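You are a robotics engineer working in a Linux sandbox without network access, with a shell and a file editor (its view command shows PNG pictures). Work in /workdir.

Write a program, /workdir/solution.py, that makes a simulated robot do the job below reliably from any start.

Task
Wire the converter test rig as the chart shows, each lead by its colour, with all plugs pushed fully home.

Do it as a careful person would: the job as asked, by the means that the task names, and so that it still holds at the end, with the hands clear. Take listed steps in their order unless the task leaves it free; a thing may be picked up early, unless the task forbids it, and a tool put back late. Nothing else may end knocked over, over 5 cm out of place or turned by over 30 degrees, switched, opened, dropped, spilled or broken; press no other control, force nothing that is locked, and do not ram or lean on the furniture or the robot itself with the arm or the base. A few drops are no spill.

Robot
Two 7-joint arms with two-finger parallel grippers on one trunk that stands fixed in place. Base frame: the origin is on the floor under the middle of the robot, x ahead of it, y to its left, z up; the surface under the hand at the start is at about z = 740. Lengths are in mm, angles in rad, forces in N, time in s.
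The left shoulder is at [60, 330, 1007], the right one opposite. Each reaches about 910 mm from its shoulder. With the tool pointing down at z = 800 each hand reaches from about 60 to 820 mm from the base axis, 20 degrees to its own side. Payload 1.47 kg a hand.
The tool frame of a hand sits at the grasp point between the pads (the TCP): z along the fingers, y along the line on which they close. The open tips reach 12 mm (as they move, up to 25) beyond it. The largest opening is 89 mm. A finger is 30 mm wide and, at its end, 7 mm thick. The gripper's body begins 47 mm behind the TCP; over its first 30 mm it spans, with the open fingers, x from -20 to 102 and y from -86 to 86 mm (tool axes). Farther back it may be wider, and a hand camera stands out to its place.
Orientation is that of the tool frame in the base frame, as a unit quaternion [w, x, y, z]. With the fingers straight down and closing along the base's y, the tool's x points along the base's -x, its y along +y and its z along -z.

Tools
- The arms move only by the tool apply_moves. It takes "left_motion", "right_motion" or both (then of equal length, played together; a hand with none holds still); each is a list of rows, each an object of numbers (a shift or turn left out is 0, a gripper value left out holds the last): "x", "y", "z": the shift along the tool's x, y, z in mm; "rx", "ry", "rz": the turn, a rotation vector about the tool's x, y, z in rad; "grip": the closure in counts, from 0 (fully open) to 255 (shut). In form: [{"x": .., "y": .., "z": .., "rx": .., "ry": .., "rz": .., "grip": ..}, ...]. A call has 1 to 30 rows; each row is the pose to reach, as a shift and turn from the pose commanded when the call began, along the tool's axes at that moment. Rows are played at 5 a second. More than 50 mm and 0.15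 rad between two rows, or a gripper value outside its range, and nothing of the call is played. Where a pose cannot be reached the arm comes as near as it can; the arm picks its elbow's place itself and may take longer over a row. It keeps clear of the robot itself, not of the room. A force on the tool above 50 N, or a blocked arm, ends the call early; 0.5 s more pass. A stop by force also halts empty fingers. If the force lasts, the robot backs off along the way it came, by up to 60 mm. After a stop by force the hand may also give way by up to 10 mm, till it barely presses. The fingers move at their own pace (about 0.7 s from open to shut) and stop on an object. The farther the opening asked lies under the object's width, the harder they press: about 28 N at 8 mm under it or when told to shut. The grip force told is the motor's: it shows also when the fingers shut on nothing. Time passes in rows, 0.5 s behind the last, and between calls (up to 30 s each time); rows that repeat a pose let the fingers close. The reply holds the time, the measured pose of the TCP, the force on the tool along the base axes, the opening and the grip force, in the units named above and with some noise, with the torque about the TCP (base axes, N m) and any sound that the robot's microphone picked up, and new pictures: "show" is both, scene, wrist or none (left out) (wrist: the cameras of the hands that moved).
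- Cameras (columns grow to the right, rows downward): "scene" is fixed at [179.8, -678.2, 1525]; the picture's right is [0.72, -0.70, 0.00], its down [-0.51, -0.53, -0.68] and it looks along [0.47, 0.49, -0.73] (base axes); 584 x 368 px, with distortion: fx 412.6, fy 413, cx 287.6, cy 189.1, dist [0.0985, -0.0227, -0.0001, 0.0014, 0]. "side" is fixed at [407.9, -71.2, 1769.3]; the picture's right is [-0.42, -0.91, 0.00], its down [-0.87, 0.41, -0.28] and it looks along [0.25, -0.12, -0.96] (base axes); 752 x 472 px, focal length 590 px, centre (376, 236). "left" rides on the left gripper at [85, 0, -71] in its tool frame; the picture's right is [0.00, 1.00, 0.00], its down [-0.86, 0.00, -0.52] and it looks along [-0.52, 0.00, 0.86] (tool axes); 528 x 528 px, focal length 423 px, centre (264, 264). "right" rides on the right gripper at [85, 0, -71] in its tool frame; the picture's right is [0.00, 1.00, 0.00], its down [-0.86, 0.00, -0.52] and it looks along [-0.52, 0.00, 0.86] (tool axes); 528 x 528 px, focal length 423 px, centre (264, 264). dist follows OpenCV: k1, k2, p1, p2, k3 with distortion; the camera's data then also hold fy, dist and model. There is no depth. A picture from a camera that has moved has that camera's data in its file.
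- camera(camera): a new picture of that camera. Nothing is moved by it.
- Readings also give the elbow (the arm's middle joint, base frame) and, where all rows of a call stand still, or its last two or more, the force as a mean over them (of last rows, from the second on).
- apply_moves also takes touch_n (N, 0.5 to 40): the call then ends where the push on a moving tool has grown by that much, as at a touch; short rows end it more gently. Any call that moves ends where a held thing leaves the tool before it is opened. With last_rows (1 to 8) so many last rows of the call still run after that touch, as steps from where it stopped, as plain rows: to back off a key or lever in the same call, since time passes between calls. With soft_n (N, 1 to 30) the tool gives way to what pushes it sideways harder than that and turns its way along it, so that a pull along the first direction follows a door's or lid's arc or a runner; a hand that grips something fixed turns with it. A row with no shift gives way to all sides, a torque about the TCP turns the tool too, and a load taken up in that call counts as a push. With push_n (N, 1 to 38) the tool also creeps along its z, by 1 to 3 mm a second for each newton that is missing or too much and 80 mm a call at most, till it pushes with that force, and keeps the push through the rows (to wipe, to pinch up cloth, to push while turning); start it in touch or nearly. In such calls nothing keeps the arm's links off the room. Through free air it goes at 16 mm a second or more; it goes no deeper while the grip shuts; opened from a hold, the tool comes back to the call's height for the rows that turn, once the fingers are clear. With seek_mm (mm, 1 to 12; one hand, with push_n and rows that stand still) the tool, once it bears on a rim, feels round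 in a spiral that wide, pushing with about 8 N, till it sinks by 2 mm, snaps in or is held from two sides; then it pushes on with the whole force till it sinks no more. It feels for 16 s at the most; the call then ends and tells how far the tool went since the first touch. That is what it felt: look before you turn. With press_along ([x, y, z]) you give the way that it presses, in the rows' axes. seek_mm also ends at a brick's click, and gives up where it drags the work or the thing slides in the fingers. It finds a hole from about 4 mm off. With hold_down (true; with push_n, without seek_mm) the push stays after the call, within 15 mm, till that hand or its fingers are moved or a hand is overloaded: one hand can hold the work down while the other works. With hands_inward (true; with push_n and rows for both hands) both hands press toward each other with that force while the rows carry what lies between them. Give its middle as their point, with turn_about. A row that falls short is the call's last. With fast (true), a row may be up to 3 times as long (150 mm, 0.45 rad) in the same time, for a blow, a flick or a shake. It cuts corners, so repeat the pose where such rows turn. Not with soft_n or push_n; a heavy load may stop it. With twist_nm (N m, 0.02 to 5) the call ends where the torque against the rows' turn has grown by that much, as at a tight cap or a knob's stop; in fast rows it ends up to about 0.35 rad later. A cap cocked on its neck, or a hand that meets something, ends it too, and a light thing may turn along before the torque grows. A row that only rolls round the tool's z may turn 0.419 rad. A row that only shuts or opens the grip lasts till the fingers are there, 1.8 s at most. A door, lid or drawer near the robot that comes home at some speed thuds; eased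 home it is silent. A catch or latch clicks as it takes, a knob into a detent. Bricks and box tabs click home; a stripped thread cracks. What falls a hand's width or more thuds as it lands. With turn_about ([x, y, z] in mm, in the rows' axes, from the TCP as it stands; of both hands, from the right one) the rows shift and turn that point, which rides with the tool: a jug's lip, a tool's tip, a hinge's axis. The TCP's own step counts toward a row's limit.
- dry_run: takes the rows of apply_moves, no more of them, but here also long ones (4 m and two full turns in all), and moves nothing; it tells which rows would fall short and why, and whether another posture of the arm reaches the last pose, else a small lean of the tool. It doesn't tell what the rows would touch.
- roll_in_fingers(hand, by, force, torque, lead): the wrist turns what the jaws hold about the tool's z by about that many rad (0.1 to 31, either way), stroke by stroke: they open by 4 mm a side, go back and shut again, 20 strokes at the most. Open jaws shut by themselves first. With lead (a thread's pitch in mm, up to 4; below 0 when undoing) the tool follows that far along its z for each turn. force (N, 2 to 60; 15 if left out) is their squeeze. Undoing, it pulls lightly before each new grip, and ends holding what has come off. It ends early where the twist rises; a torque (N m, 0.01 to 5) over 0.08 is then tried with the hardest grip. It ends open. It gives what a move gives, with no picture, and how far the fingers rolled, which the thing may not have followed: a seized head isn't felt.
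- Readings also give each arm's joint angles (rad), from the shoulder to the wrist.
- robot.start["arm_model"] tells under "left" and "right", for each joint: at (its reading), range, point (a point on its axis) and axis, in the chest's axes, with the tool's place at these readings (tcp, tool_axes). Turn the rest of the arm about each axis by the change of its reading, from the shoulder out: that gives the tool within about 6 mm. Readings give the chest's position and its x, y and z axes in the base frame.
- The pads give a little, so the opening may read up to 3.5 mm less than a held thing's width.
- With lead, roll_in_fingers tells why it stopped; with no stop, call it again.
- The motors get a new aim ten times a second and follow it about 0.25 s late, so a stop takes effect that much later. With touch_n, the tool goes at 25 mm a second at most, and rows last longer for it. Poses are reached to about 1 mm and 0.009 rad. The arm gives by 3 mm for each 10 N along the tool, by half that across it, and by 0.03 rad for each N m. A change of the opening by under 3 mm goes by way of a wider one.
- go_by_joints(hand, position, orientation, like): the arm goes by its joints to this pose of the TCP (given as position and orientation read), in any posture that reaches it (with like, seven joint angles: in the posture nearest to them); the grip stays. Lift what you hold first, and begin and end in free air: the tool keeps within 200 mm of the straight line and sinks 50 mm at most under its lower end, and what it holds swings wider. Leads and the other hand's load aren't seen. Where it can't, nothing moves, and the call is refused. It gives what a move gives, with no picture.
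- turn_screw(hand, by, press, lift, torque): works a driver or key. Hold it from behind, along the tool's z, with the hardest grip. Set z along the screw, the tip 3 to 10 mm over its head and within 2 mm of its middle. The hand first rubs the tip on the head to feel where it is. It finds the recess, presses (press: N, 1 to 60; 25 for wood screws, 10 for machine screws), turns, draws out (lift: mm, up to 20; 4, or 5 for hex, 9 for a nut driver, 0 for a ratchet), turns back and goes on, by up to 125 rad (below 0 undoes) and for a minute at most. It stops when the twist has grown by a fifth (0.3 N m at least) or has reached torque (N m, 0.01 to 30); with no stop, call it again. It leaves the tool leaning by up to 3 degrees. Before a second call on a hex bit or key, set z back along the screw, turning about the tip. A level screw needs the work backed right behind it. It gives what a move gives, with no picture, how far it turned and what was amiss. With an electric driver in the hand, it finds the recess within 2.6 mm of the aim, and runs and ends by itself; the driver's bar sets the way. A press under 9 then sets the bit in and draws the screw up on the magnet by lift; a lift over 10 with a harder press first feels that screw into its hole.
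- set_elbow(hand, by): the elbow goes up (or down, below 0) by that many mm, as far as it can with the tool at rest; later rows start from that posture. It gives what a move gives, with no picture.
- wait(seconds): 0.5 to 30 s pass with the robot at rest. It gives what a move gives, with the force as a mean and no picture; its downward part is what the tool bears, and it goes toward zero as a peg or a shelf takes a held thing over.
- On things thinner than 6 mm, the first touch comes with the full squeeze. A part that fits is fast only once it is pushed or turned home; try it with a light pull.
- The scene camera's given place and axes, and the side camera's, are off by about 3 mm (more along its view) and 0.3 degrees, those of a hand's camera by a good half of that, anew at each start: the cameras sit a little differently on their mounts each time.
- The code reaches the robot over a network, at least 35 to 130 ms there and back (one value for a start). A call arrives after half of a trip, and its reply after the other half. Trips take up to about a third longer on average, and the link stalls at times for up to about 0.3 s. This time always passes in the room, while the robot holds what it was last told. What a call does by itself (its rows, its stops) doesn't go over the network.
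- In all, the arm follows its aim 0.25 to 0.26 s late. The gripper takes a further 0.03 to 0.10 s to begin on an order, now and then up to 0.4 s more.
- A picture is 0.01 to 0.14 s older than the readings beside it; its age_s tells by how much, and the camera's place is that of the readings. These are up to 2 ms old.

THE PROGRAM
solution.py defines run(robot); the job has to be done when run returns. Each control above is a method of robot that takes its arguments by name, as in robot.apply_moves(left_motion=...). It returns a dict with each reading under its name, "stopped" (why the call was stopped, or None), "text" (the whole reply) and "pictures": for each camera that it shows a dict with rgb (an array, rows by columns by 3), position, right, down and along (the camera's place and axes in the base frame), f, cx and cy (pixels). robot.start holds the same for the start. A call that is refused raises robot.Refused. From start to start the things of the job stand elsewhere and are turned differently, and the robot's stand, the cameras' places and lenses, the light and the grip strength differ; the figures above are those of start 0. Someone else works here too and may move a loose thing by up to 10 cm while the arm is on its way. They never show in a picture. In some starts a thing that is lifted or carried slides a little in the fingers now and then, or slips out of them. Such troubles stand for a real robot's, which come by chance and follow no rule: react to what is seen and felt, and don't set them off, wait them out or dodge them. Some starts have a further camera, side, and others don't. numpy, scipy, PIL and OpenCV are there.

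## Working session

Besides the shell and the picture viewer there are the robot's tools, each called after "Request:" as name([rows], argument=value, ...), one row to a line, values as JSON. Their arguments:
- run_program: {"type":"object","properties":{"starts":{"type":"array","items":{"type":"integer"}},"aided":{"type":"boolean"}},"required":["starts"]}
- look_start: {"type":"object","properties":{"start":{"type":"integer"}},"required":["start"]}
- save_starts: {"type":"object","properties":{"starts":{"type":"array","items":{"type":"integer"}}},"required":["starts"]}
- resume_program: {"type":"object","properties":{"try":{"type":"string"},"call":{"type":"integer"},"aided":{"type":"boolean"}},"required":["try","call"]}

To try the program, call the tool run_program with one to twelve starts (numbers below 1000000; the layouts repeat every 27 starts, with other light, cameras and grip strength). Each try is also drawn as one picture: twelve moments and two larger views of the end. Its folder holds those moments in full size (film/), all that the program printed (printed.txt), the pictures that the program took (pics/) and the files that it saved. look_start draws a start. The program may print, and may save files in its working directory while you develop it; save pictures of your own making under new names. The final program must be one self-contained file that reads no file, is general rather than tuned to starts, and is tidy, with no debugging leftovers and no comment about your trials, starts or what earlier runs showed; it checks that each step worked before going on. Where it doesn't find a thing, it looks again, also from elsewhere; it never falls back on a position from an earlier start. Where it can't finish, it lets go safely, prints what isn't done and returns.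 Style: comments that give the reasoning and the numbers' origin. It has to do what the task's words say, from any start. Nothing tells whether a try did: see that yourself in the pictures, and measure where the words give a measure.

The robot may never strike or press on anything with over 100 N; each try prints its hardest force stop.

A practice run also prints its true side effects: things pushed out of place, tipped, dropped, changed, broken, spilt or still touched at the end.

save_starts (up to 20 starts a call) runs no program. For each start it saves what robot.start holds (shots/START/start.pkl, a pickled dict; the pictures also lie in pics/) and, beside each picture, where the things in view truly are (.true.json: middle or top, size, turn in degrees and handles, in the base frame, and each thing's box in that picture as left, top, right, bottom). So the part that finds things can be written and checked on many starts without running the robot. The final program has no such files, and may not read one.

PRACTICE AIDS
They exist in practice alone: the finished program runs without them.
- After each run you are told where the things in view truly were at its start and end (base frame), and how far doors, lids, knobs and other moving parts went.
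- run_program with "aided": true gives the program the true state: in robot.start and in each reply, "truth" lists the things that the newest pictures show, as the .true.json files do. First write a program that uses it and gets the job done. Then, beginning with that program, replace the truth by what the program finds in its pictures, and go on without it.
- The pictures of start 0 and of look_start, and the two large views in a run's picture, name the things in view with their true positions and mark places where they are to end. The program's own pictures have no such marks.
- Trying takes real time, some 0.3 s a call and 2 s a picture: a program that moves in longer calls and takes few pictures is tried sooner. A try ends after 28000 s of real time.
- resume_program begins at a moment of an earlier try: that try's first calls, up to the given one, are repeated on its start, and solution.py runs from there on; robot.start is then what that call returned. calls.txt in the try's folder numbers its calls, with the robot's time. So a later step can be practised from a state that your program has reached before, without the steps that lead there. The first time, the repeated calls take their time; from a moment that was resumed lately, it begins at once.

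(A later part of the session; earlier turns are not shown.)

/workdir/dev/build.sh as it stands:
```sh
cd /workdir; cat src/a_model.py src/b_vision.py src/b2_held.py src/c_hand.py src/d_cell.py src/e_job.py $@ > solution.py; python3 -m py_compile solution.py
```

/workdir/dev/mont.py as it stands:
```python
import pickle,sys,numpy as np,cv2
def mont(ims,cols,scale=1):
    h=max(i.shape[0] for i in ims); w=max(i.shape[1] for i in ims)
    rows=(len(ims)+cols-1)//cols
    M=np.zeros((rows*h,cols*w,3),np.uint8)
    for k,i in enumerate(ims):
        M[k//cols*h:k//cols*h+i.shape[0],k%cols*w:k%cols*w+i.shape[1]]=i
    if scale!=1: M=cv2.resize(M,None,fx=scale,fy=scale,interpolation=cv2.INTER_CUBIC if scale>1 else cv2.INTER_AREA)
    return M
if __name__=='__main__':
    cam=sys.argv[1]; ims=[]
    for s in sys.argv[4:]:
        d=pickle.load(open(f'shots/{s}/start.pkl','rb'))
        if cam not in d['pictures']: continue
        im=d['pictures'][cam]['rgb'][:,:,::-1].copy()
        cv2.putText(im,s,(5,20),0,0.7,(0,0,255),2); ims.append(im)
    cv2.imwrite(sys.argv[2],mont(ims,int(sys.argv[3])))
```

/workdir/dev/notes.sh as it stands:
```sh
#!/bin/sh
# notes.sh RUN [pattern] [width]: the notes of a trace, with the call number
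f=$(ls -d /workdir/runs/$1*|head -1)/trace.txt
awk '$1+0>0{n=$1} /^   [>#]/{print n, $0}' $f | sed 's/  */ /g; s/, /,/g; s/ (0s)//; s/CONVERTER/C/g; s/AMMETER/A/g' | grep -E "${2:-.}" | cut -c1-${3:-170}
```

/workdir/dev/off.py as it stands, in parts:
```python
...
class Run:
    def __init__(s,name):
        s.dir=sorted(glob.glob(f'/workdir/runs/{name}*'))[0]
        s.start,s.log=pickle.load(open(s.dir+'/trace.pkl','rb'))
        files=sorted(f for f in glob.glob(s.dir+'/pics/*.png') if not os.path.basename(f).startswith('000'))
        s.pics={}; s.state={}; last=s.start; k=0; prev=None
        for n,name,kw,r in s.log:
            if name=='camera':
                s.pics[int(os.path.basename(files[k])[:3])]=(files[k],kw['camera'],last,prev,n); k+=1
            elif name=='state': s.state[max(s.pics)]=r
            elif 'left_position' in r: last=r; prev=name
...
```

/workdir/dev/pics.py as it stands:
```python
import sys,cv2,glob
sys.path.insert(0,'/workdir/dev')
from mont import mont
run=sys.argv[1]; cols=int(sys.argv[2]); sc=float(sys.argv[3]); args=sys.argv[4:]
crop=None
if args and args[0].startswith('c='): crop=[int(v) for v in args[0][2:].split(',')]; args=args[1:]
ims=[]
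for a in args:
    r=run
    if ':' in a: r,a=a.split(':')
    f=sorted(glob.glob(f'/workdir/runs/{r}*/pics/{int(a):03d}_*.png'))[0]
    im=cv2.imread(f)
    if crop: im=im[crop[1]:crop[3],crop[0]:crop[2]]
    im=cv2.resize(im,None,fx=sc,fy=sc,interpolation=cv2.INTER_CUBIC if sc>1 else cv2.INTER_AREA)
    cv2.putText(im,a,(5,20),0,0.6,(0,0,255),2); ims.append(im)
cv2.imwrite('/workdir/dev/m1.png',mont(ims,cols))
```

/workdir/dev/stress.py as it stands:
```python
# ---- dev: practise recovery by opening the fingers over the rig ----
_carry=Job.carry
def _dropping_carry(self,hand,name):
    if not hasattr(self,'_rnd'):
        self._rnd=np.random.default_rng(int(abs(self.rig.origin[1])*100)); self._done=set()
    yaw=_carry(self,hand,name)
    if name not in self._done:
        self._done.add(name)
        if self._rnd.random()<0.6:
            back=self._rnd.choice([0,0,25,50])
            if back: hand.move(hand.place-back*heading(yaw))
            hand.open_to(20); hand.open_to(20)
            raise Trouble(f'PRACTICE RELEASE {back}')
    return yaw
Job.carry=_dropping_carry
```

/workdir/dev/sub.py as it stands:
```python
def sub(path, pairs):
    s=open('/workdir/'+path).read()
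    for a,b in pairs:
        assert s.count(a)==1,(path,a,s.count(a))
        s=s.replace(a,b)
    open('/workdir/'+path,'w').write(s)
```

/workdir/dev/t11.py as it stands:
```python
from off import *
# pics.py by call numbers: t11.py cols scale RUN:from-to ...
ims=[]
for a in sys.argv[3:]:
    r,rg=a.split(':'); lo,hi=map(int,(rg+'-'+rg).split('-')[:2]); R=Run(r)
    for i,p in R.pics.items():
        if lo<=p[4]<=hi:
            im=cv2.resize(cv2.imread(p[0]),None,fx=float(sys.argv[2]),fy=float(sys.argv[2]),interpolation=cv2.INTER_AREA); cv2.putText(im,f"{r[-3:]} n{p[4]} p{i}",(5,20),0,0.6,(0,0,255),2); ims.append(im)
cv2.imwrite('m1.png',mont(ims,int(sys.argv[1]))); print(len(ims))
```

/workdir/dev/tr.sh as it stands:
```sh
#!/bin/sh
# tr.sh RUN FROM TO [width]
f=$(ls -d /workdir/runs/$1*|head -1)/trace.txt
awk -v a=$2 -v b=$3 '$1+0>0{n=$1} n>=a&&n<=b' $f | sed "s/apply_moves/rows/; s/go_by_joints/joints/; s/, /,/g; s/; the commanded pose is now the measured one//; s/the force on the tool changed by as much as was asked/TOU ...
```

Request:
run_program(starts=[16,19])

```text
start 16: the program ran to its end; ended at 1594 s after 1033 calls; force stops 0; side effects: none; picture: runs/015_start16/film.png
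truly, at the start (base frame, mm): red patch lead middle [666.0, 111.0, 751.0]; red banana plug middle [573.0, 88.0, 754.0], turned -91.0 degrees; red banana plug middle [572.0, 128.0, 754.0], turned 93.0 degrees; yellow patch lead middle [559.0, -137.0, 751.0]; yellow banana plug middle [537.0, -44.0, 754.0], turned 178.0 degrees; yellow banana plug middle [577.0, -43.0, 754.0], turned 5.0 degrees; black patch lead middle [663.0, 195.0, 750.0]; black banana plug middle [550.0, 172.0, 754.0], turned -89.0 degrees; black banana plug middle [549.0, 212.0, 754.0], turned 92.0 degrees; green patch lead middle [682.0, -409.0, 751.0]; green banana plug middle [589.0, -432.0, 754.0], turned -95.0 degrees; green banana plug middle [588.0, -392.0, 754.0], turned 97.0 degrees; blue patch lead middle [690.0, -494.0, 751.0]; blue banana plug middle [592.0, -517.0, 754.0], turned -90.0 degrees; blue banana plug middle [591.0, -477.0, 754.0], turned -89.0 degrees
truly, at the end (base frame, mm): red patch lead middle [728.0, -25.0, 876.0]; red banana plug middle [683.0, -76.0, 811.0], turned 59.0 degrees; red banana plug middle [680.0, 21.0, 821.0], turned 7.0 degrees; yellow patch lead middle [736.0, -144.0, 843.0]; yellow banana plug middle [741.0, -172.0, 805.0], turned -175.0 degrees; yellow banana plug middle [684.0, -116.0, 811.0], turned -33.0 degrees; black patch lead middle [742.0, -97.0, 855.0]; black banana plug middle [681.0, -19.0, 821.0], turned 15.0 degrees; black banana plug middle [686.0, -174.0, 805.0], turned 138.0 degrees; green patch lead middle [718.0, -229.0, 819.0]; green banana plug middle [743.0, -222.0, 805.0], turned 175.0 degrees; green banana plug middle [689.0, -282.0, 801.0], turned 103.0 degrees; blue patch lead middle [687.0, -291.0, 859.0]; blue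 banana plug middle [688.0, -224.0, 807.0], turned -110.0 degrees; blue banana plug middle [691.0, -322.0, 801.0], turned 25.0 degrees
The yellow plug is in AMMETER COM.
CONVERTER IN +: PRACTICE RELEASE.
Lifting the yellow lead clear.
The yellow plug is in AMMETER COM.
CONVERTER IN +: the fingers shut to 0.0 mm, not on the yellow plug.
Moving the yellow plug to a better place.
CONVERTER IN +: the yellow plug looks different each time.
CONVERTER IN +: the hand has no free way to CONVERTER IN +.
The yellow plug is in CONVERTER IN +.
The green plug has slid in the fingers.
The green plug has slid in the fingers.
The green plug is in LOAD 1.
CONVERTER OUT +: PRACTICE RELEASE.
Lifting the green lead clear.
The green plug is in LOAD 1.
CONVERTER OUT +: the hand finds no room to take the plug.
CONVERTER OUT +: the hand finds no room to take the plug.
CONVERTER OUT +: the hand finds no room to take the plug.
Lifting the green lead clear.
The green plug is in LOAD 1.
CONVERTER OUT +: the green plug looks different each time.
Moving the green plug to a better place.
The green plug is in CONVERTER OUT +.
The black plug is in SUPPLY -.
CONVERTER IN -: PRACTICE RELEASE.
Lifting the black lead clear.
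The black plug is in SUPPLY -.
The black plug is in CONVERTER IN -.
The red plug is in SUPPLY +.
AMMETER A: PRACTICE RELEASE.
Lifting the red lead clear.
The red plug is in SUPPLY +.
Moving the red plug to a better place.
Moving the red plug to a better place.
The red plug is in AMMETER A.
The blue plug is in LOAD 2.
CONVERTER OUT -: PRACTICE RELEASE.
Lifting the blue lead clear.
LOAD 2: the right hand stopped on its way: stopped (right hand): the held thing left the tool.
The blue plug is in LOAD 2.
CONVERTER OUT -: the hand finds no room to take the plug.
CONVERTER OUT -: the hand finds no room to take the plug.
CONVERTER OUT -: the hand finds no room to take the plug.
Lifting the blue lead clear.
The blue plug has slid in the fingers.
The blue plug is in LOAD 2.
The blue plug is in CONVERTER OUT -.
All ten plugs are home.

start 19: the program ran to its end; ended at 1821 s after 1211 calls; force stops 0; side effects: none; picture: runs/015_start19/film.png
truly, at the start (base frame, mm): red patch lead middle [690.0, 89.0, 751.0]; red banana plug middle [598.0, 67.0, 754.0], turned -92.0 degrees; red banana plug middle [597.0, 107.0, 754.0], turned 92.0 degrees; yellow patch lead middle [582.0, -157.0, 751.0]; yellow banana plug middle [560.0, -64.0, 754.0], turned 178.0 degrees; yellow banana plug middle [600.0, -63.0, 754.0], turned 5.0 degrees; black patch lead middle [689.0, 174.0, 750.0]; black banana plug middle [575.0, 152.0, 754.0], turned -89.0 degrees; black banana plug middle [574.0, 192.0, 754.0], turned 92.0 degrees; green patch lead middle [704.0, -430.0, 751.0]; green banana plug middle [611.0, -453.0, 754.0], turned -95.0 degrees; green banana plug middle [610.0, -413.0, 754.0], turned 97.0 degrees; blue patch lead middle [711.0, -515.0, 751.0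]; blue banana plug middle [613.0, -538.0, 754.0], turned -90.0 degrees; blue banana plug middle [612.0, -498.0, 754.0], turned -89.0 degrees; test rig kit board middle [683.0, -171.0, 744.0], turned -89.0 degrees
truly, at the end (base frame, mm): red patch lead middle [740.0, -62.0, 858.0]; red banana plug middle [704.0, 0.0, 821.0], turned -169.0 degrees; red banana plug middle [706.0, -97.0, 811.0], turned 150.0 degrees; yellow patch lead middle [666.0, -149.0, 825.0]; yellow banana plug middle [708.0, -137.0, 816.0], turned 17.0 degrees; yellow banana plug middle [651.0, -123.0, 754.0], turned -159.0 degrees; black patch lead middle [767.0, -107.0, 837.0]; black banana plug middle [709.0, -195.0, 805.0], turned 45.0 degrees; black banana plug middle [705.0, -40.0, 820.0], turned 30.0 degrees; green patch lead middle [717.0, -273.0, 841.0]; green banana plug middle [765.0, -244.0, 805.0], turned -130.0 degrees; green banana plug middle [712.0, -303.0, 801.0], turned 139.0 degrees; blue patch lead middle [713.0, -287.0, 832.0]; blue banana plug middle [710.0, -245.0, 807.0], turned 164.0 degrees; blue banana plug middle [713.0, -343.0, 801.0], turned 59.0 degrees
 +: the yellow plug is no longer where it was.
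CONVERTER IN +: the yellow plug is no longer where it was.
Moving the yellow plug to a better place.
The yellow plug is in CONVERTER IN +.
The green plug is in LOAD 1.
CONVERTER OUT +: PRACTICE RELEASE.
Lifting the green lead clear.
The green plug is in LOAD 1.
CONVERTER OUT +: the hand finds no room to take the plug.
CONVERTER OUT +: the hand finds no room to take the plug.
CONVERTER OUT +: the hand finds no room to take the plug.
Lifting the green lead clear.
The green plug is in LOAD 1.
The green plug is in CONVERTER OUT +.
The black plug is in SUPPLY -.
CONVERTER IN -: PRACTICE RELEASE.
Lifting the black lead clear.
CONVERTER IN -: the left hand has no free way to [590. -69. 807.].
The black plug is in SUPPLY -.
The black plug is in CONVERTER IN -.
The red plug is in SUPPLY +.
AMMETER A: PRACTICE RELEASE.
Lifting the red lead clear.
AMMETER A: the left hand has no free way to [590. -69. 807.].
Moving the red plug to a better place.
The red plug is in SUPPLY +.
AMMETER A: the red plug is no longer where it was.
AMMETER A: the red plug is no longer where it was.
AMMETER A: the red plug is no longer where it was.
Lifting the red lead clear.
The red plug is in SUPPLY +.
The red plug is in AMMETER A.
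The blue plug is in LOAD 2.
CONVERTER OUT -: PRACTICE RELEASE.
Lifting the blue lead clear.
The blue plug is in LOAD 2.
The blue plug is in CONVERTER OUT -.
AMMETER COM: the fingers shut to 2.4 mm, not on the yellow plug.
AMMETER COM: the yellow plug is no longer where it was.
Going on, although the right hand stopped on its way: it fell short.
Moving the yellow plug to a better place.
AMMETER COM: PRACTICE RELEASE.
Lifting the yellow lead clear.
AMMETER COM: no hand gets at the plug in CONVERTER IN +.
Moving the yellow plug to a better place.
The yellow plug is in AMMETER COM.
CONVERTER IN +: the hand finds no room to take the plug.
CONVERTER IN +: the yellow plug is no longer where it was.
CONVERTER IN +: the yellow plug is no longer where it was.
Lifting the yellow lead clear.
The yellow plug is in AMMETER COM.
CONVERTER IN +: the yellow plug looks different each time.
CONVERTER IN +: the yellow plug looks different each time.
CONVERTER IN +: the yellow plug is no longer where it was.
Lifting the yellow lead clear.
CONVERTER IN +: the plug does not come out of AMMETER COM.
CONVERTER IN +: the yellow plug is no longer where it was.
CONVERTER IN +: the hand finds no room to take the plug.
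Not done: CONVERTER IN +
```

```bash
cd /workdir; for s in 16 19; do dev/notes.sh 015_start$s 'OUT - \[|push_home|heights|check' 260 | grep -A2 -E 'OUT - \[|heights' | tail -14; echo; done
```

```text
1013 > feel 6.0 True C OUT - [0.7,-1.4,-11.2] 
1014 > feel 20.0 True C OUT - [3.2,-0.9,-14.8] 
1018 > feel 24.0 True C OUT - [7.1,-1.1,-13.2] 
1022 > feel 28.0 True C OUT - [10.1,-0.9,-11.3] snap
1026 > push_home 2.0 ['snap'] (31s)
1031 > heights {SUPPLY +:-1.5,SUPPLY -:-0.5,A A:-1.5,A COM:0.5,C IN +:-0.5,C IN -:0.0,C OUT +:-0.5,C OUT -:2.0,LOAD 1:-2.0,LOAD 2:0.0} (5s)
1031 > check [[],False] (5s)

845 > feel 20.0 True C OUT - [2.3,0.2,-14.5] 
849 > feel 24.0 True C OUT - [6.9,0.3,-12.8] snap
853 > push_home 3.0 ['snap'] (28s)
857 > feel 24.0 True C OUT - [8.4,0.7,-14.3] 
861 > feel 28.0 True C OUT - [10.4,0.5,-13.2] 
865 > push_home 1.0 [] (21s)
876 > heights {SUPPLY +:-1.5,SUPPLY -:-1.5,A A:-1.5,A COM:inf,C IN +:2.2,C IN -:-0.2,C OUT +:-0.5,C OUT -:0.8,LOAD 1:-0.8,LOAD 2:-0.2} (10s)
876 > check [[A COM],False] (10s)
1026 > push_home -0.5 ['snap'] (12s)
1044 > heights {SUPPLY +:-1.2,SUPPLY -:-1.5,A A:-1.0,A COM:0.5,C IN +:inf,C IN -:0.5,C OUT +:-1.2,C OUT -:1.5,LOAD 1:0.5,LOAD 2:-0.2} (17s)
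1044 > check [[C IN +],False] (17s)
1118 > push_home 0.0 ['snap'] (11s)
1208 > heights {SUPPLY +:-1.8,SUPPLY -:-1.5,A A:-1.2,A COM:2.5,C IN +:inf,C IN -:-0.5,C OUT +:-1.0,C OUT -:1.5,LOAD 1:0.2,LOAD 2:-0.5} (20s)
1208 > check [[C IN +],False] (20s)
```

View /workdir/runs/015_start16/film.png

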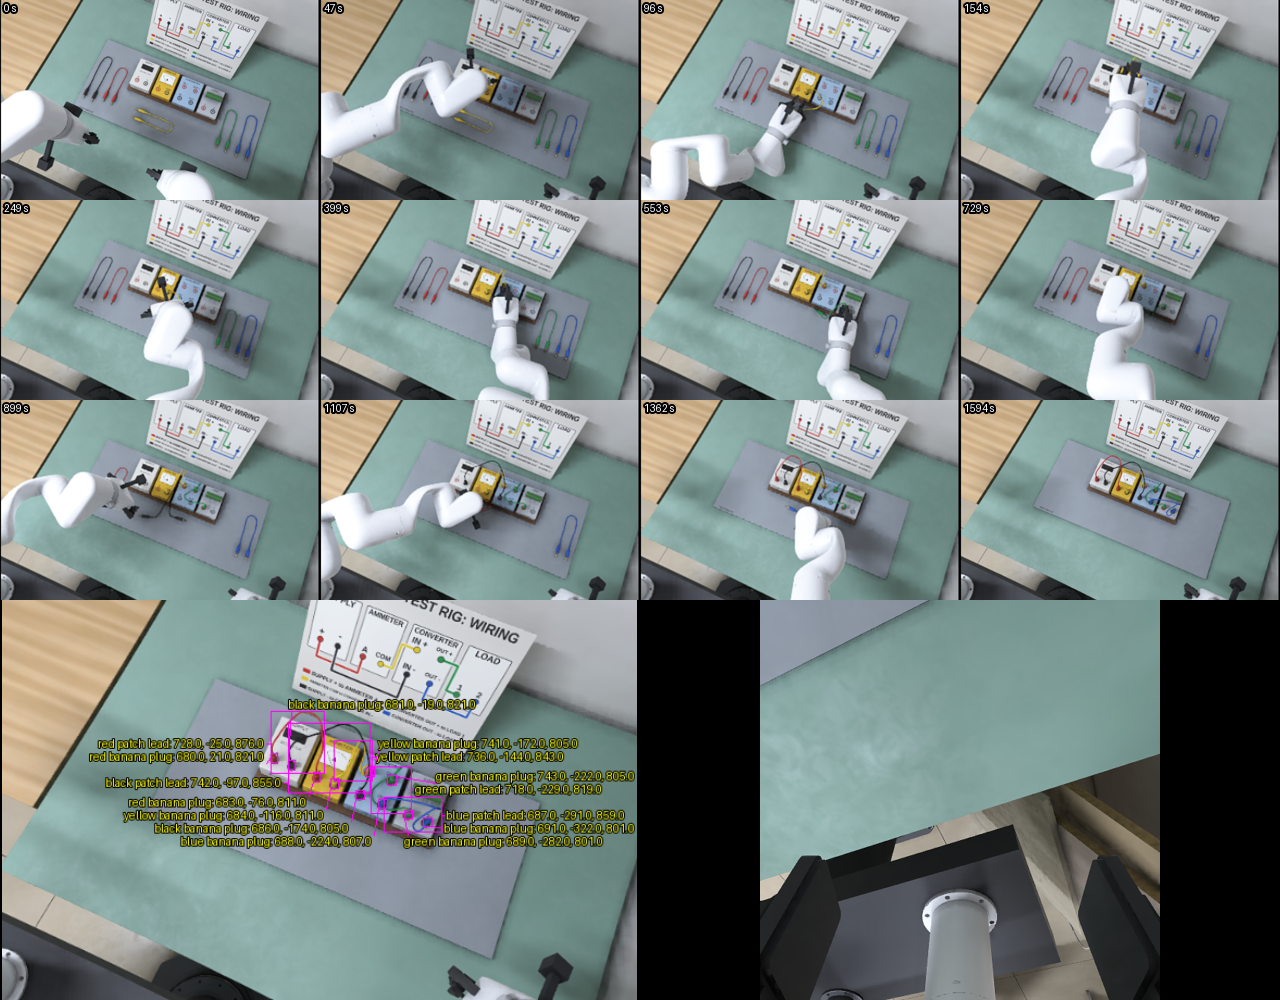

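```bash
cd /workdir/dev && python3 t11.py 3 0.8 015_start16:1009-1030 015_start19:841-853 015_start19:863-865
```

```text
6
```

View /workdir/dev/m1.png

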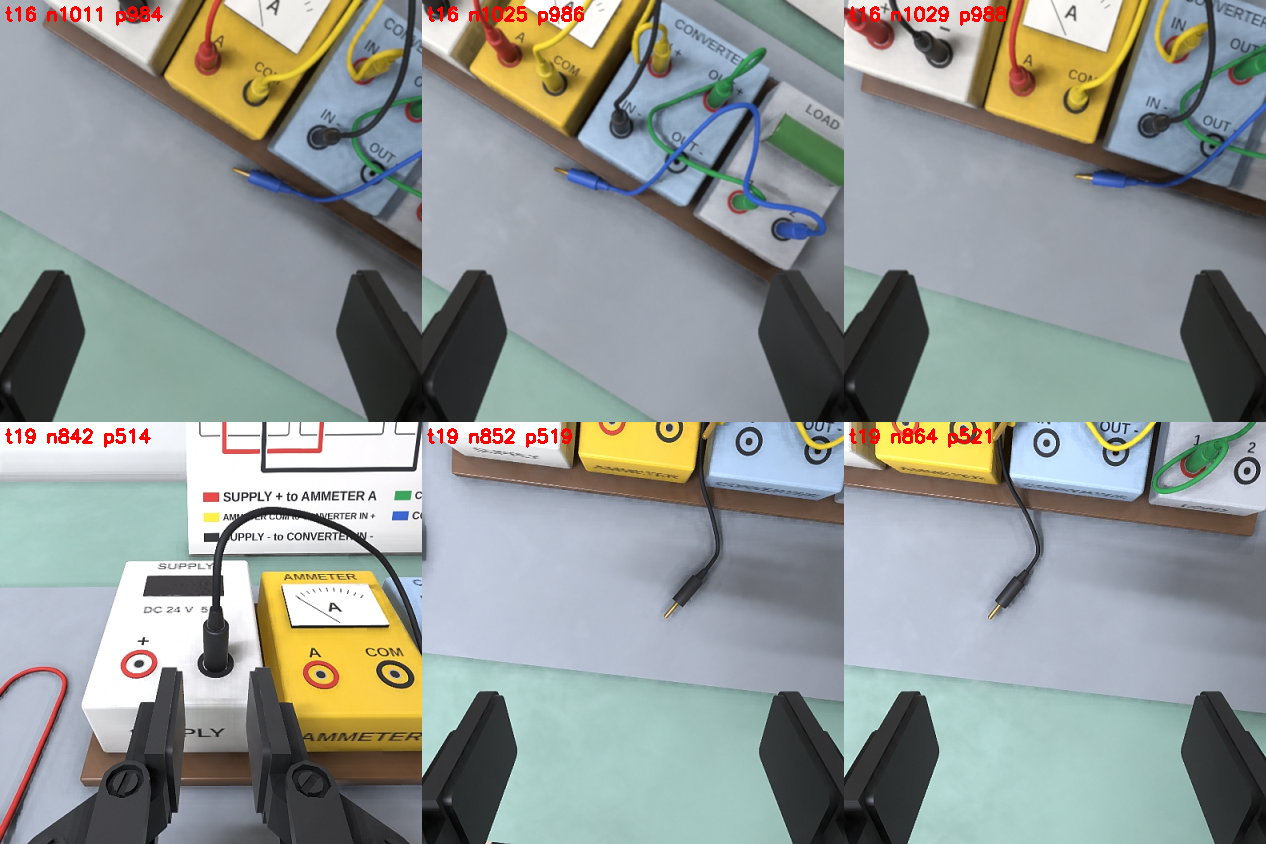

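```bash
cd /workdir/dev && python3 - <<'E'
from sub import sub
sub('dev/off.py',[("files=sorted(f for f in glob.glob(s.dir+'/pics/*.png') if not os.path.basename(f).startswith('000'))",
"num=lambda f:int(os.path.basename(f).split('_')[0]); files=sorted((f for f in glob.glob(s.dir+'/pics/*.png') if num(f)),key=num)"),
("int(os.path.basename(files[k])[:3])","num(files[k])")])
E
python3 t11.py 3 0.8 015_start16:1009-1026 015_start16:1030-1031 015_start19:841-853 015_start19:863-865
```

```text
6
```

View /workdir/dev/m1.png

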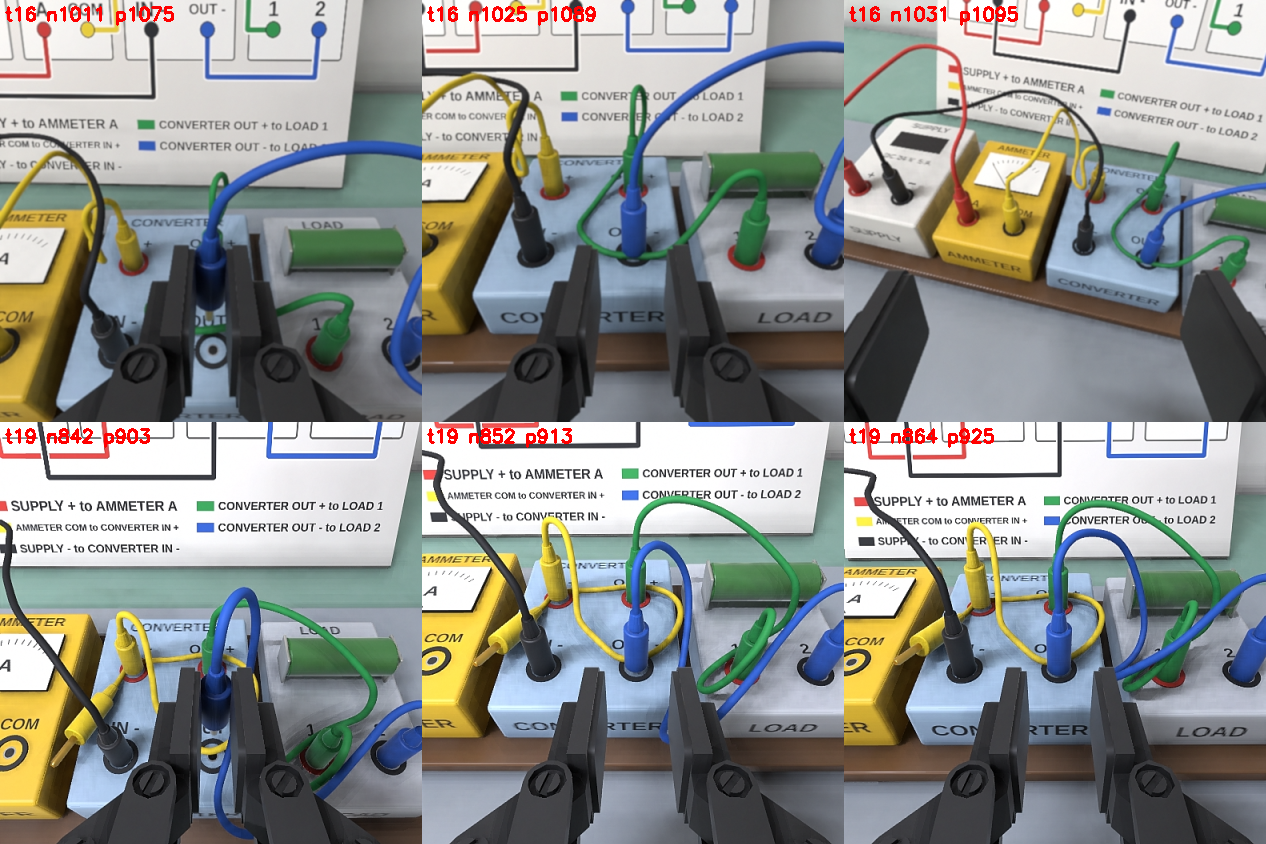

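```bash
cd /workdir && sed -i 's/random()<0.6/random()<0.35/' dev/stress.py && sh dev/build.sh dev/trace.py dev/stress.py; dev/notes.sh 015_start19 'study|plan|search|#' 150 | sed -n 8,48p
```

```text
74 > study P[-120.6 89.4 6. ] y132 r0 s0.98 (7s)
74 > plan [P[-120.6 89.4 6. ] y132 r0 s0.98,G(r c2.5 lean15 o26 plug)]
86 # C IN +: PRACTICE RELEASE.
87 # Lifting the yellow lead clear.
93 # C IN +: the plug does not come out of A COM.
105 > search [P[-43.1 -21. 24. ] y10 r45 s0.90] (20s)
105 > plan [P[-43.1 -21. 24. ] y10 r45 s0.90,G(r c3.0 lean20F o26 MOVE)] (1s)
111 # C IN +: the yellow plug is no longer where it was.
119 > search [P[-47.5 -21.6 22.8] y-172 r-42 s0.88] (7s)
119 > plan [P[-47.5 -21.6 22.8] y-172 r-42 s0.88,G(r c5.2 lean20 o18 plug)]
124 > study P[-42.9 -20.9 24.3] y9 r45 s0.91 (7s)
124 > plan [P[-42.9 -20.9 24.3] y9 r45 s0.91,G(r c2.5 lean20F o26 MOVE)] (1s)
128 # C IN +: the yellow plug is no longer where it was.
134 > search [P[-48.5 -22.1 18.1] y-172 r-44 s0.88] (9s)
134 > plan [P[-48.5 -22.1 18.1] y-172 r-44 s0.88,G(r c5.1 lean15 o26 plug)]
139 > study P[-42.7 -21.2 23. ] y9 r45 s0.91 (7s)
139 > plan [P[-42.7 -21.2 23. ] y9 r45 s0.91,G(r c2.4 lean0F o26 MOVE)] (1s)
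144 # Moving the yellow plug to a better place.
154 > search [P[-109.1 -10.4 6. ] y-118 r0 s1.00] (7s)
154 > plan [P[-109.1 -10.4 6. ] y-118 r0 s1.00,G(r c5.6 lean15 o18 plug)]
159 > study P[-109.2 -9.4 6. ] y-118 r0 s1.00 (6s)
159 > plan [P[-109.2 -9.4 6. ] y-118 r0 s1.00,G(r c4.0 lean15 o18 plug)]
180 # The yellow plug is in C IN +.
180 > search [P[-104.5 -240.2 6. ] y-178 r0 s1.00,P[-103.8 -280.4 5.6] y-179 r0 s1.00]
180 > plan [P[-104.5 -240.2 6. ] y-178 r0 s1.00,G(r c1.9 lean15 o26 plug)]
186 > study P[-104.2 -239.9 6. ] y-180 r0 s1.00 (6s)
186 > plan [P[-104.2 -239.9 6. ] y-180 r0 s1.00,G(r c1.9 lean15 o26 plug)]
205 # The green plug is in LOAD 1.
211 > search [P[-100.1 -276.8 6. ] y-148 r0 s1.00] (6s)
211 > plan [P[-100.1 -276.8 6. ] y-148 r0 s1.00,G(r c4.3 lean20 o26 plug)]
216 > study P[ -98.9 -275.6 6. ] y-149 r0 s1.00 (6s)
216 > plan [P[ -98.9 -275.6 6. ] y-149 r0 s1.00,G(r c4.3 lean20 o26 plug)]
229 # C OUT +: PRACTICE RELEASE.
230 # Lifting the green lead clear.
250 > search [P[-108.8 -97.3 6. ] y-128 r0 s1.00] (5s)
250 > plan [P[-108.8 -97.3 6. ] y-128 r0 s1.00,G(r c3.1 lean15 o26 plug)]
255 > study P[-108.3 -96.1 7.3] y-127 r-7 s0.98 (6s)
255 > plan [P[-108.3 -96.1 7.3] y-127 r-7 s0.98,G(r c2.8 lean15 o26 plug)]
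273 # The green plug is in LOAD 1.
279 > search [P[-51.3 -1.2 6. ] y97 r0 s0.99] (6s)
279 # C OUT +: the hand finds no room to take the plug.
```

Request:
run_program(starts=[20,21,22,23])

```text
start 20: the program ran to its end; ended at 1122 s after 811 calls; force stops 0; side effects: none; picture: runs/016_start20/film.png
truly, at the start (base frame, mm): red patch lead middle [724.0, 43.0, 751.0]; red banana plug middle [629.0, 28.0, 754.0], turned -96.0 degrees; red banana plug middle [631.0, 68.0, 754.0], turned 88.0 degrees; yellow patch lead middle [596.0, -195.0, 751.0]; yellow banana plug middle [582.0, -100.0, 754.0], turned 174.0 degrees; yellow banana plug middle [622.0, -103.0, 754.0], turned 0.0 degrees; black patch lead middle [728.0, 128.0, 750.0]; black banana plug middle [614.0, 114.0, 754.0], turned -94.0 degrees; black banana plug middle [616.0, 154.0, 754.0], turned 87.0 degrees; green patch lead middle [696.0, -476.0, 751.0]; green banana plug middle [602.0, -492.0, 754.0], turned -100.0 degrees; green banana plug middle [604.0, -452.0, 754.0], turned 92.0 degrees; blue patch lead middle [697.0, -561.0, 751.0]; blue banana plug middle [597.0, -576.0, 754.0], turned -94.0 degrees; blue banana plug middle [599.0, -536.0, 754.0], turned -94.0 degrees; test rig kit board middle [696.0, -216.0, 744.0], turned -93.0 degrees
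truly, at the end (base frame, mm): red patch lead middle [720.0, -100.0, 840.0]; red banana plug middle [730.0, -48.0, 821.0], turned 64.0 degrees; red banana plug middle [725.0, -145.0, 811.0], turned -81.0 degrees; yellow patch lead middle [781.0, -204.0, 886.0]; yellow banana plug middle [775.0, -245.0, 805.0], turned 94.0 degrees; yellow banana plug middle [723.0, -184.0, 811.0], turned -4.0 degrees; black patch lead middle [680.0, -150.0, 802.0]; black banana plug middle [728.0, -88.0, 821.0], turned -7.0 degrees; black banana plug middle [720.0, -242.0, 805.0], turned -54.0 degrees; green patch lead middle [770.0, -348.0, 865.0]; green banana plug middle [772.0, -295.0, 805.0], turned 20.0 degrees; green banana plug middle [714.0, -350.0, 801.0], turned 4.0 degrees; blue patch lead middle [757.0, -366.0, 863.0]; blue banana plug middle [712.0, -390.0, 801.0], turned 51.0 degrees; blue banana plug middle [717.0, -292.0, 805.0], turned 2.0 degrees
The yellow plug is in AMMETER COM.
CONVERTER IN +: PRACTICE RELEASE 25.
The yellow plug is in CONVERTER IN +.
The green plug is in LOAD 1.
The green plug has slid in the fingers.
The green plug has slid in the fingers.
The green plug is in CONVERTER OUT +.
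The black plug is in SUPPLY -.
The black plug is in CONVERTER IN -.
The red plug is in SUPPLY +.
Moving the red plug to a better place.
Moving the red plug to a better place.
Moving the red plug to a better place.
Moving the red plug to a better place.
Moving the red plug to a better place.
AMMETER A: PRACTICE RELEASE 0.
AMMETER A: the red plug is no longer where it was.
AMMETER A: the hand finds no room to take the plug.
AMMETER A: the hand finds no room to take the plug.
Lifting the red lead clear.
The red plug is in SUPPLY +.
LOAD 2: PRACTICE RELEASE 50.
The blue plug is in LOAD 2.
CONVERTER OUT -: the blue plug is no longer where it was.
The blue plug has slid in the fingers.
The blue plug is in CONVERTER OUT -.
AMMETER A: the red plug is no longer where it was.
Going on, although the right hand stopped on its way: it fell short.
AMMETER A: the red plug is no longer where it was.
Going on, although the right hand stopped on its way: it fell short.
AMMETER A: the red plug is no longer where it was.
Going on, although the right hand stopped on its way: it fell short.
Lifting the red lead clear.
The red plug has slid in the fingers.
The red plug is in SUPPLY +.
The red plug has slid in the fingers.
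AMMETER A: the right arm refused a move: it found no way there; nothing moved.
AMMETER A: the fingers met something 9 mm short of the red plug.
Moving the red plug to a better place.
The red plug has slid in the fingers.
The red plug has slid in the fingers.
The red plug is in AMMETER A.
All ten plugs are home.

start 21: the program ran to its end; ended at 742 s after 503 calls; force stops 0; side effects: none; picture: runs/016_start21/film.png
truly, at the start (base frame, mm): red patch lead middle [628.0, 33.0, 751.0]; red banana plug middle [537.0, 5.0, 754.0], turned -88.0 degrees; red banana plug middle [533.0, 45.0, 754.0], turned 96.0 degrees; yellow patch lead middle [535.0, -220.0, 751.0]; yellow banana plug middle [508.0, -128.0, 754.0], turned -178.0 degrees; yellow banana plug middle [548.0, -125.0, 754.0], turned 8.0 degrees; black patch lead middle [621.0, 118.0, 750.0]; black banana plug middle [510.0, 88.0, 754.0], turned -86.0 degrees; black banana plug middle [506.0, 128.0, 754.0], turned 95.0 degrees; green patch lead middle [674.0, -484.0, 751.0]; green banana plug middle [582.0, -513.0, 754.0], turned -92.0 degrees; green banana plug middle [579.0, -473.0, 754.0], turned 100.0 degrees; blue patch lead middle [686.0, -568.0, 751.0]; blue banana plug middle [590.0, -597.0, 754.0], turned -86.0 degrees; blue banana plug middle [586.0, -557.0, 754.0], turned -86.0 degrees; test rig kit board middle [637.0, -227.0, 744.0], turned -85.0 degrees
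truly, at the end (base frame, mm): red patch lead middle [645.0, -77.0, 838.0]; red banana plug middle [647.0, -55.0, 821.0], turned 19.0 degrees; red banana plug middle [656.0, -152.0, 811.0], turned -67.0 degrees; yellow patch lead middle [721.0, -206.0, 886.0]; yellow banana plug middle [719.0, -245.0, 805.0], turned 76.0 degrees; yellow banana plug middle [659.0, -192.0, 811.0], turned 10.0 degrees; black patch lead middle [629.0, -157.0, 818.0]; black banana plug middle [651.0, -95.0, 821.0], turned -80.0 degrees; black banana plug middle [664.0, -249.0, 805.0], turned 24.0 degrees; green patch lead middle [720.0, -348.0, 874.0]; green banana plug middle [723.0, -295.0, 805.0], turned -55.0 degrees; green banana plug middle [674.0, -357.0, 801.0], turned 18.0 degrees; blue patch lead middle [696.0, -351.0, 886.0]; blue banana plug middle [669.0, -299.0, 805.0], turned 80.0 degrees; blue banana plug middle [677.0, -397.0, 801.0], turned 23.0 degrees; test rig kit board middle [637.0, -227.0, 744.0], turned -85.0 degrees
The yellow plug is in AMMETER COM.
The yellow plug is in CONVERTER IN +.
The green plug is in LOAD 1.
CONVERTER OUT +: PRACTICE RELEASE 0.
The green plug is in CONVERTER OUT +.
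SUPPLY -: PRACTICE RELEASE 25.
The black plug is in SUPPLY -.
CONVERTER IN -: PRACTICE RELEASE 0.
Moving the black plug to a better place.
The black plug is in CONVERTER IN -.
SUPPLY +: PRACTICE RELEASE 0.
The red plug is in SUPPLY +.
The red plug is in AMMETER A.
The blue plug is in LOAD 2.
CONVERTER OUT -: PRACTICE RELEASE 25.
The blue plug is in CONVERTER OUT -.
All ten plugs are home.

start 22: the program ran to its end; ended at 576 s after 416 calls; force stops 0; side effects: none; picture: runs/016_start22/film.png
truly, at the start (base frame, mm): red patch lead middle [627.0, 69.0, 751.0]; red banana plug middle [534.0, 48.0, 754.0], turned -92.0 degrees; red banana plug middle [534.0, 88.0, 754.0], turned 92.0 degrees; yellow patch lead middle [518.0, -177.0, 751.0]; yellow banana plug middle [496.0, -84.0, 754.0], turned 178.0 degrees; yellow banana plug middle [536.0, -83.0, 754.0], turned 5.0 degrees; black patch lead middle [626.0, 154.0, 750.0]; black banana plug middle [513.0, 132.0, 754.0], turned -90.0 degrees; black banana plug middle [512.0, 172.0, 754.0], turned 92.0 degrees; green patch lead middle [637.0, -450.0, 751.0]; green banana plug middle [544.0, -472.0, 754.0], turned -96.0 degrees; green banana plug middle [543.0, -432.0, 754.0], turned 96.0 degrees; blue patch lead middle [644.0, -535.0, 751.0]; blue banana plug middle [546.0, -557.0, 754.0], turned -90.0 degrees; blue banana plug middle [545.0, -517.0, 754.0], turned -90.0 degrees; test rig kit board middle [618.0, -191.0, 744.0], turned -89.0 degrees
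truly, at the end (base frame, mm): red patch lead middle [654.0, -70.0, 895.0]; red banana plug middle [641.0, -20.0, 821.0], turned -5.0 degrees; red banana plug middle [642.0, -117.0, 811.0], turned -46.0 degrees; yellow patch lead middle [709.0, -157.0, 856.0]; yellow banana plug middle [699.0, -214.0, 805.0], turned 125.0 degrees; yellow banana plug middle [643.0, -157.0, 811.0], turned -10.0 degrees; black patch lead middle [627.0, -109.0, 822.0]; black banana plug middle [641.0, -60.0, 821.0], turned 6.0 degrees; black banana plug middle [644.0, -215.0, 805.0], turned -66.0 degrees; green patch lead middle [699.0, -319.0, 870.0]; green banana plug middle [700.0, -264.0, 805.0], turned 30.0 degrees; green banana plug middle [646.0, -323.0, 801.0], turned 10.0 degrees; blue patch lead middle [654.0, -294.0, 825.0]; blue banana plug middle [645.0, -265.0, 807.0], turned -160.0 degrees; blue banana plug middle [647.0, -363.0, 801.0], turned 153.0 degrees
The yellow plug is in AMMETER COM.
CONVERTER IN +: PRACTICE RELEASE 25.
The yellow plug is in CONVERTER IN +.
The green plug is in LOAD 1.
The green plug is in CONVERTER OUT +.
The black plug is in SUPPLY -.
The black plug is in CONVERTER IN -.
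The red plug is in SUPPLY +.
The red plug is in AMMETER A.
LOAD 2: PRACTICE RELEASE 0.
The blue plug has slid in the fingers.
The blue plug is in LOAD 2.
The blue plug is in CONVERTER OUT -.
All ten plugs are home.

start 23: the program ran to its end; ended at 1159 s after 833 calls; force stops 0; side effects: none; picture: runs/016_start23/film.png
truly, at the start (base frame, mm): red patch lead middle [677.0, 108.0, 751.0]; red banana plug middle [585.0, 81.0, 754.0], turned -89.0 degrees; red banana plug middle [582.0, 121.0, 754.0], turned 95.0 degrees; yellow patch lead middle [580.0, -144.0, 751.0]; yellow banana plug middle [554.0, -52.0, 754.0], turned -179.0 degrees; yellow banana plug middle [594.0, -49.0, 754.0], turned 7.0 degrees; black patch lead middle [671.0, 193.0, 750.0]; black banana plug middle [559.0, 165.0, 754.0], turned -87.0 degrees; black banana plug middle [556.0, 205.0, 754.0], turned 95.0 degrees; green patch lead middle [714.0, -410.0, 751.0]; green banana plug middle [622.0, -437.0, 754.0], turned -93.0 degrees; green banana plug middle [619.0, -397.0, 754.0], turned 99.0 degrees; blue patch lead middle [725.0, -495.0, 751.0]; blue banana plug middle [628.0, -522.0, 754.0], turned -87.0 degrees; blue banana plug middle [625.0, -482.0, 754.0], turned -87.0 degrees; test rig kit board middle [682.0, -152.0, 744.0], turned -86.0 degrees
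truly, at the end (base frame, mm): red patch lead middle [699.0, 2.0, 843.0]; red banana plug middle [695.0, 19.0, 821.0], turned -10.0 degrees; red banana plug middle [702.0, -78.0, 811.0], turned -45.0 degrees; yellow patch lead middle [717.0, -134.0, 824.0]; yellow banana plug middle [764.0, -172.0, 805.0], turned 100.0 degrees; yellow banana plug middle [705.0, -118.0, 812.0], turned 147.0 degrees; black patch lead middle [686.0, -146.0, 807.0]; black banana plug middle [698.0, -21.0, 821.0], turned 159.0 degrees; black banana plug middle [709.0, -175.0, 805.0], turned -162.0 degrees; green patch lead middle [767.0, -277.0, 869.0]; green banana plug middle [767.0, -222.0, 805.0], turned -48.0 degrees; green banana plug middle [716.0, -283.0, 801.0], turned 47.0 degrees; blue patch lead middle [749.0, -276.0, 878.0]; blue banana plug middle [712.0, -225.0, 805.0], turned 50.0 degrees; blue banana plug middle [719.0, -323.0, 801.0], turned 12.0 degrees
AMMETER COM: PRACTICE RELEASE 25.
The yellow plug is in AMMETER COM.
The yellow plug has slid in the fingers.
The yellow plug is in CONVERTER IN +.
LOAD 1: PRACTICE RELEASE 50.
The green plug is in LOAD 1.
CONVERTER OUT +: PRACTICE RELEASE 0.
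The green plug is in CONVERTER OUT +.
SUPPLY -: PRACTICE RELEASE 25.
The black plug is in SUPPLY -.
CONVERTER IN -: the hand finds no room to take the plug.
CONVERTER IN -: the hand finds no room to take the plug.
CONVERTER IN -: the hand finds no room to take the plug.
Lifting the black lead clear.
The black plug is in SUPPLY -.
Moving the black plug to a better place.
CONVERTER IN -: PRACTICE RELEASE 0.
The black plug is in CONVERTER IN -.
The red plug is in SUPPLY +.
The red plug is in AMMETER A.
The blue plug is in LOAD 2.
The blue plug is in CONVERTER OUT -.
SUPPLY -: the black plug has not stayed in its socket.
SUPPLY -: the hand finds no room to take the plug.
SUPPLY -: the hand finds no room to take the plug.
SUPPLY -: the hand finds no room to take the plug.
Lifting the black lead clear.
SUPPLY -: the right hand stopped on its way: it fell short.
The black plug has slid in the fingers.
The black plug has slid in the fingers.
The black plug is in SUPPLY -.
CONVERTER IN -: the hand finds no room to take the plug.
CONVERTER IN -: the hand finds no room to take the plug.
CONVERTER IN -: the hand finds no room to take the plug.
Lifting the black lead clear.
The black plug is in SUPPLY -.
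The black plug has slid in the fingers.
The black plug is in CONVERTER IN -.
All ten plugs are home.
```

```bash
cd /workdir; dev/notes.sh 016_start22 'feel|push_home|heights|check' 200 | tail -9; echo; dev/notes.sh 016_start23 'feel|push_home|heights|check|#' 200 | grep -A8 -m1 heights; echo; dev/notes.sh 016_start20 'study|plan|fit_held|take|#' 140 | grep -A24 -m1 'red plug is in' 
```

```text
355 > feel 6.0 True LOAD 2 [0.1,-0.3,-13.3] 
356 > feel 20.0 True LOAD 2 [1.4,0.0,-19.0] snap
360 > push_home -1.5 ['snap'] (12s)
397 > feel 6.0 True C OUT - [0.4,-0.6,-11.7] 
398 > feel 20.0 True C OUT - [2.9,-0.5,-16.0] 
402 > feel 24.0 True C OUT - [5.6,-0.5,-16.8] snap
406 > push_home 0.5 ['snap'] (18s)
413 > heights {SUPPLY +:-1.0,SUPPLY -:0.0,A A:-1.0,A COM:0.8,C IN +:-0.8,C IN -:-0.8,C OUT +:0.5,C OUT -:0.8,LOAD 1:-1.5,LOAD 2:-1.5} (6s)
413 > check [[],False] (6s)

561 > heights {SUPPLY +:-0.8,SUPPLY -:None,A A:-0.8,A COM:1.0,C IN +:-1.0,C IN -:-1.0,C OUT +:-1.5,C OUT -:1.0,LOAD 1:-1.0,LOAD 2:0.5} (13s)
566 > feel 24.0 True SUPPLY - [-3.7,1.5,-16.7] 
573 # SUPPLY -: the black plug has not stayed in its socket.
573 > check [[SUPPLY -],True] (58s)
624 # SUPPLY -: the hand finds no room to take the plug.
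628 # SUPPLY -: the hand finds no room to take the plug.
632 # SUPPLY -: the hand finds no room to take the plug.
635 # Lifting the black lead clear.
640 > feel 28.0 False C IN - [0.6,0.1,40.7] pop

277 # The red plug is in SUPPLY +.
283 > plan [P[-102.4 224.1 6. ] y160 r0 s1.00,G(l c2.0 lean0F o26 MOVE)] (1s)
288 > study P[-102.7 225.3 6. ] y159 r0 s1.00 (6s)
288 > plan [P[-102.7 225.3 6. ] y159 r0 s1.00,G(l c2.0 lean0F o26 MOVE)] (1s)
293 > take False (20s)
293 # Moving the red plug to a better place.
302 > plan [P[-121.1 144.1 6. ] y-169 r0 s1.00,G(l c2.9 lean0F o26 MOVE)] (1s)
307 > study P[-120.4 144.1 6. ] y-168 r0 s1.00 (6s)
307 > plan [P[-120.4 144.1 6. ] y-168 r0 s1.00,G(l c2.3 lean0F o26 MOVE)] (2s)
312 > take False (22s)
312 # Moving the red plug to a better place.
321 > plan [P[-118.8 87.5 6. ] y-158 r0 s1.00,G(l c3.5 lean-20 o26 MOVE)] (1s)
326 > study P[-118.1 88.3 6. ] y-158 r0 s0.83 (5s)
326 > plan [P[-118.1 88.3 6. ] y-158 r0 s0.83,G(l c4.4 lean-20 o26 MOVE)] (1s)
331 > take False (21s)
331 # Moving the red plug to a better place.
346 > plan [P[-122.5 148.4 6. ] y-179 r0 s0.99,G(r c3.2 lean20F o26 MOVE)] (1s)
351 > study P[-123. 149. 6.] y-179 r0 s0.96 (7s)
351 > plan [P[-123. 149. 6.] y-179 r0 s0.96,G(r c2.9 lean0F o26 MOVE)] (1s)
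356 > take False (23s)
356 # Moving the red plug to a better place.
365 > plan [P[-116.1 86.8 6. ] y-157 r0 s1.00,G(r c3.6 lean20F o18 MOVE)] (1s)
371 > study P[-116.7 87.3 6. ] y-157 r0 s0.97 (7s)
371 > plan [P[-116.7 87.3 6. ] y-157 r0 s0.97,G(r c2.1 lean0F o26 MOVE)] (1s)
376 > take False (23s)
```

```bash
cd /workdir/dev && python3 t11.py 3 0.8 016_start22:393-406 016_start23:553-573 && ../dev/tr.sh 016_start23 562 573 190 | cut -c1-190
```

```text
7
562 rows R n=2 t=800.0 p=[580,-13,918] q=[0.93,0.68,0.02,1.96,1.24,-1.01,-0.52] e=1202 w=25.5 F=[-1.1,0.7,-0.2]
563 joints R n=0 t=801.6 p=[624,-40,851] q=[0.64,0.84,0.0,2.13,0.43,-1.15,-0.08] e=1166 w=25.5 F=[0.2,-0.2,0.0]
564 rows R n=14 t=805.3 p=[675,-27,837] q=[0.62,0.96,-0.02,1.9,0.4,-1.04,-0.09] e=1132 w=25.5 F=[-1.1,0.1,1.2]
565 rows R n=2 t=808.0 p=[673,-26,837] q=[0.62,0.95,-0.02,1.91,0.4,-1.04,-0.09] e=1135 w=10.1 F=[-4.5,0.5,2.9]
566 rows R n=19 t=810.9 p=[669,-27,833] q=[0.62,0.98,-0.02,1.9,0.4,-1.1,-0.08] e=1127 w=2.6 F=[-5.8,-1.5,3.2] {'stopped': "stopped in row 11 (right hand): TOUCH; the commanded pose now lies 
   > feel 24.0 True SUPPLY - [-3.7,1.5,-16.7] 
567 rows R n=2 t=812.8 p=[668,-27,833] q=[0.62,0.98,-0.02,1.91,0.4,-1.1,-0.08] e=1129 w=24.6 F=[-0.1,-0.7,-0.1]
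568 rows R n=1 t=813.6 p=[670,-26,834] q=[0.62,0.98,-0.02,1.9,0.4,-1.09,-0.08] e=1126 w=24.6 F=[0.2,-0.8,0.3]
569 rows R n=2 t=815.0 p=[668,-26,834] q=[0.63,0.98,-0.02,1.91,0.4,-1.1,-0.08] e=1129 w=2.8 F=[-3.8,-0.1,1.3]
570 rows R n=2 t=817.0 p=[667,-26,834] q=[0.63,0.97,-0.02,1.91,0.4,-1.1,-0.08] e=1126 w=24.0 F=[0.1,-0.5,0.1]
571 rows R n=3 t=818.1 p=[628,-37,844] q=[0.64,0.89,-0.0,2.08,0.41,-1.18,-0.06] e=1150 w=24.0 F=[0.2,0.3,0.0]
572 camera right
573 joints R n=0 t=819.3 p=[598,-44,875] q=[0.67,0.8,0.01,2.21,0.45,-1.28,-0.07] e=1174 w=24.0 F=[0.0,0.2,-0.1]
   # SUPPLY -: the black plug has not stayed in its socket.
   > check [[SUPPLY -],True]  (58s)
```

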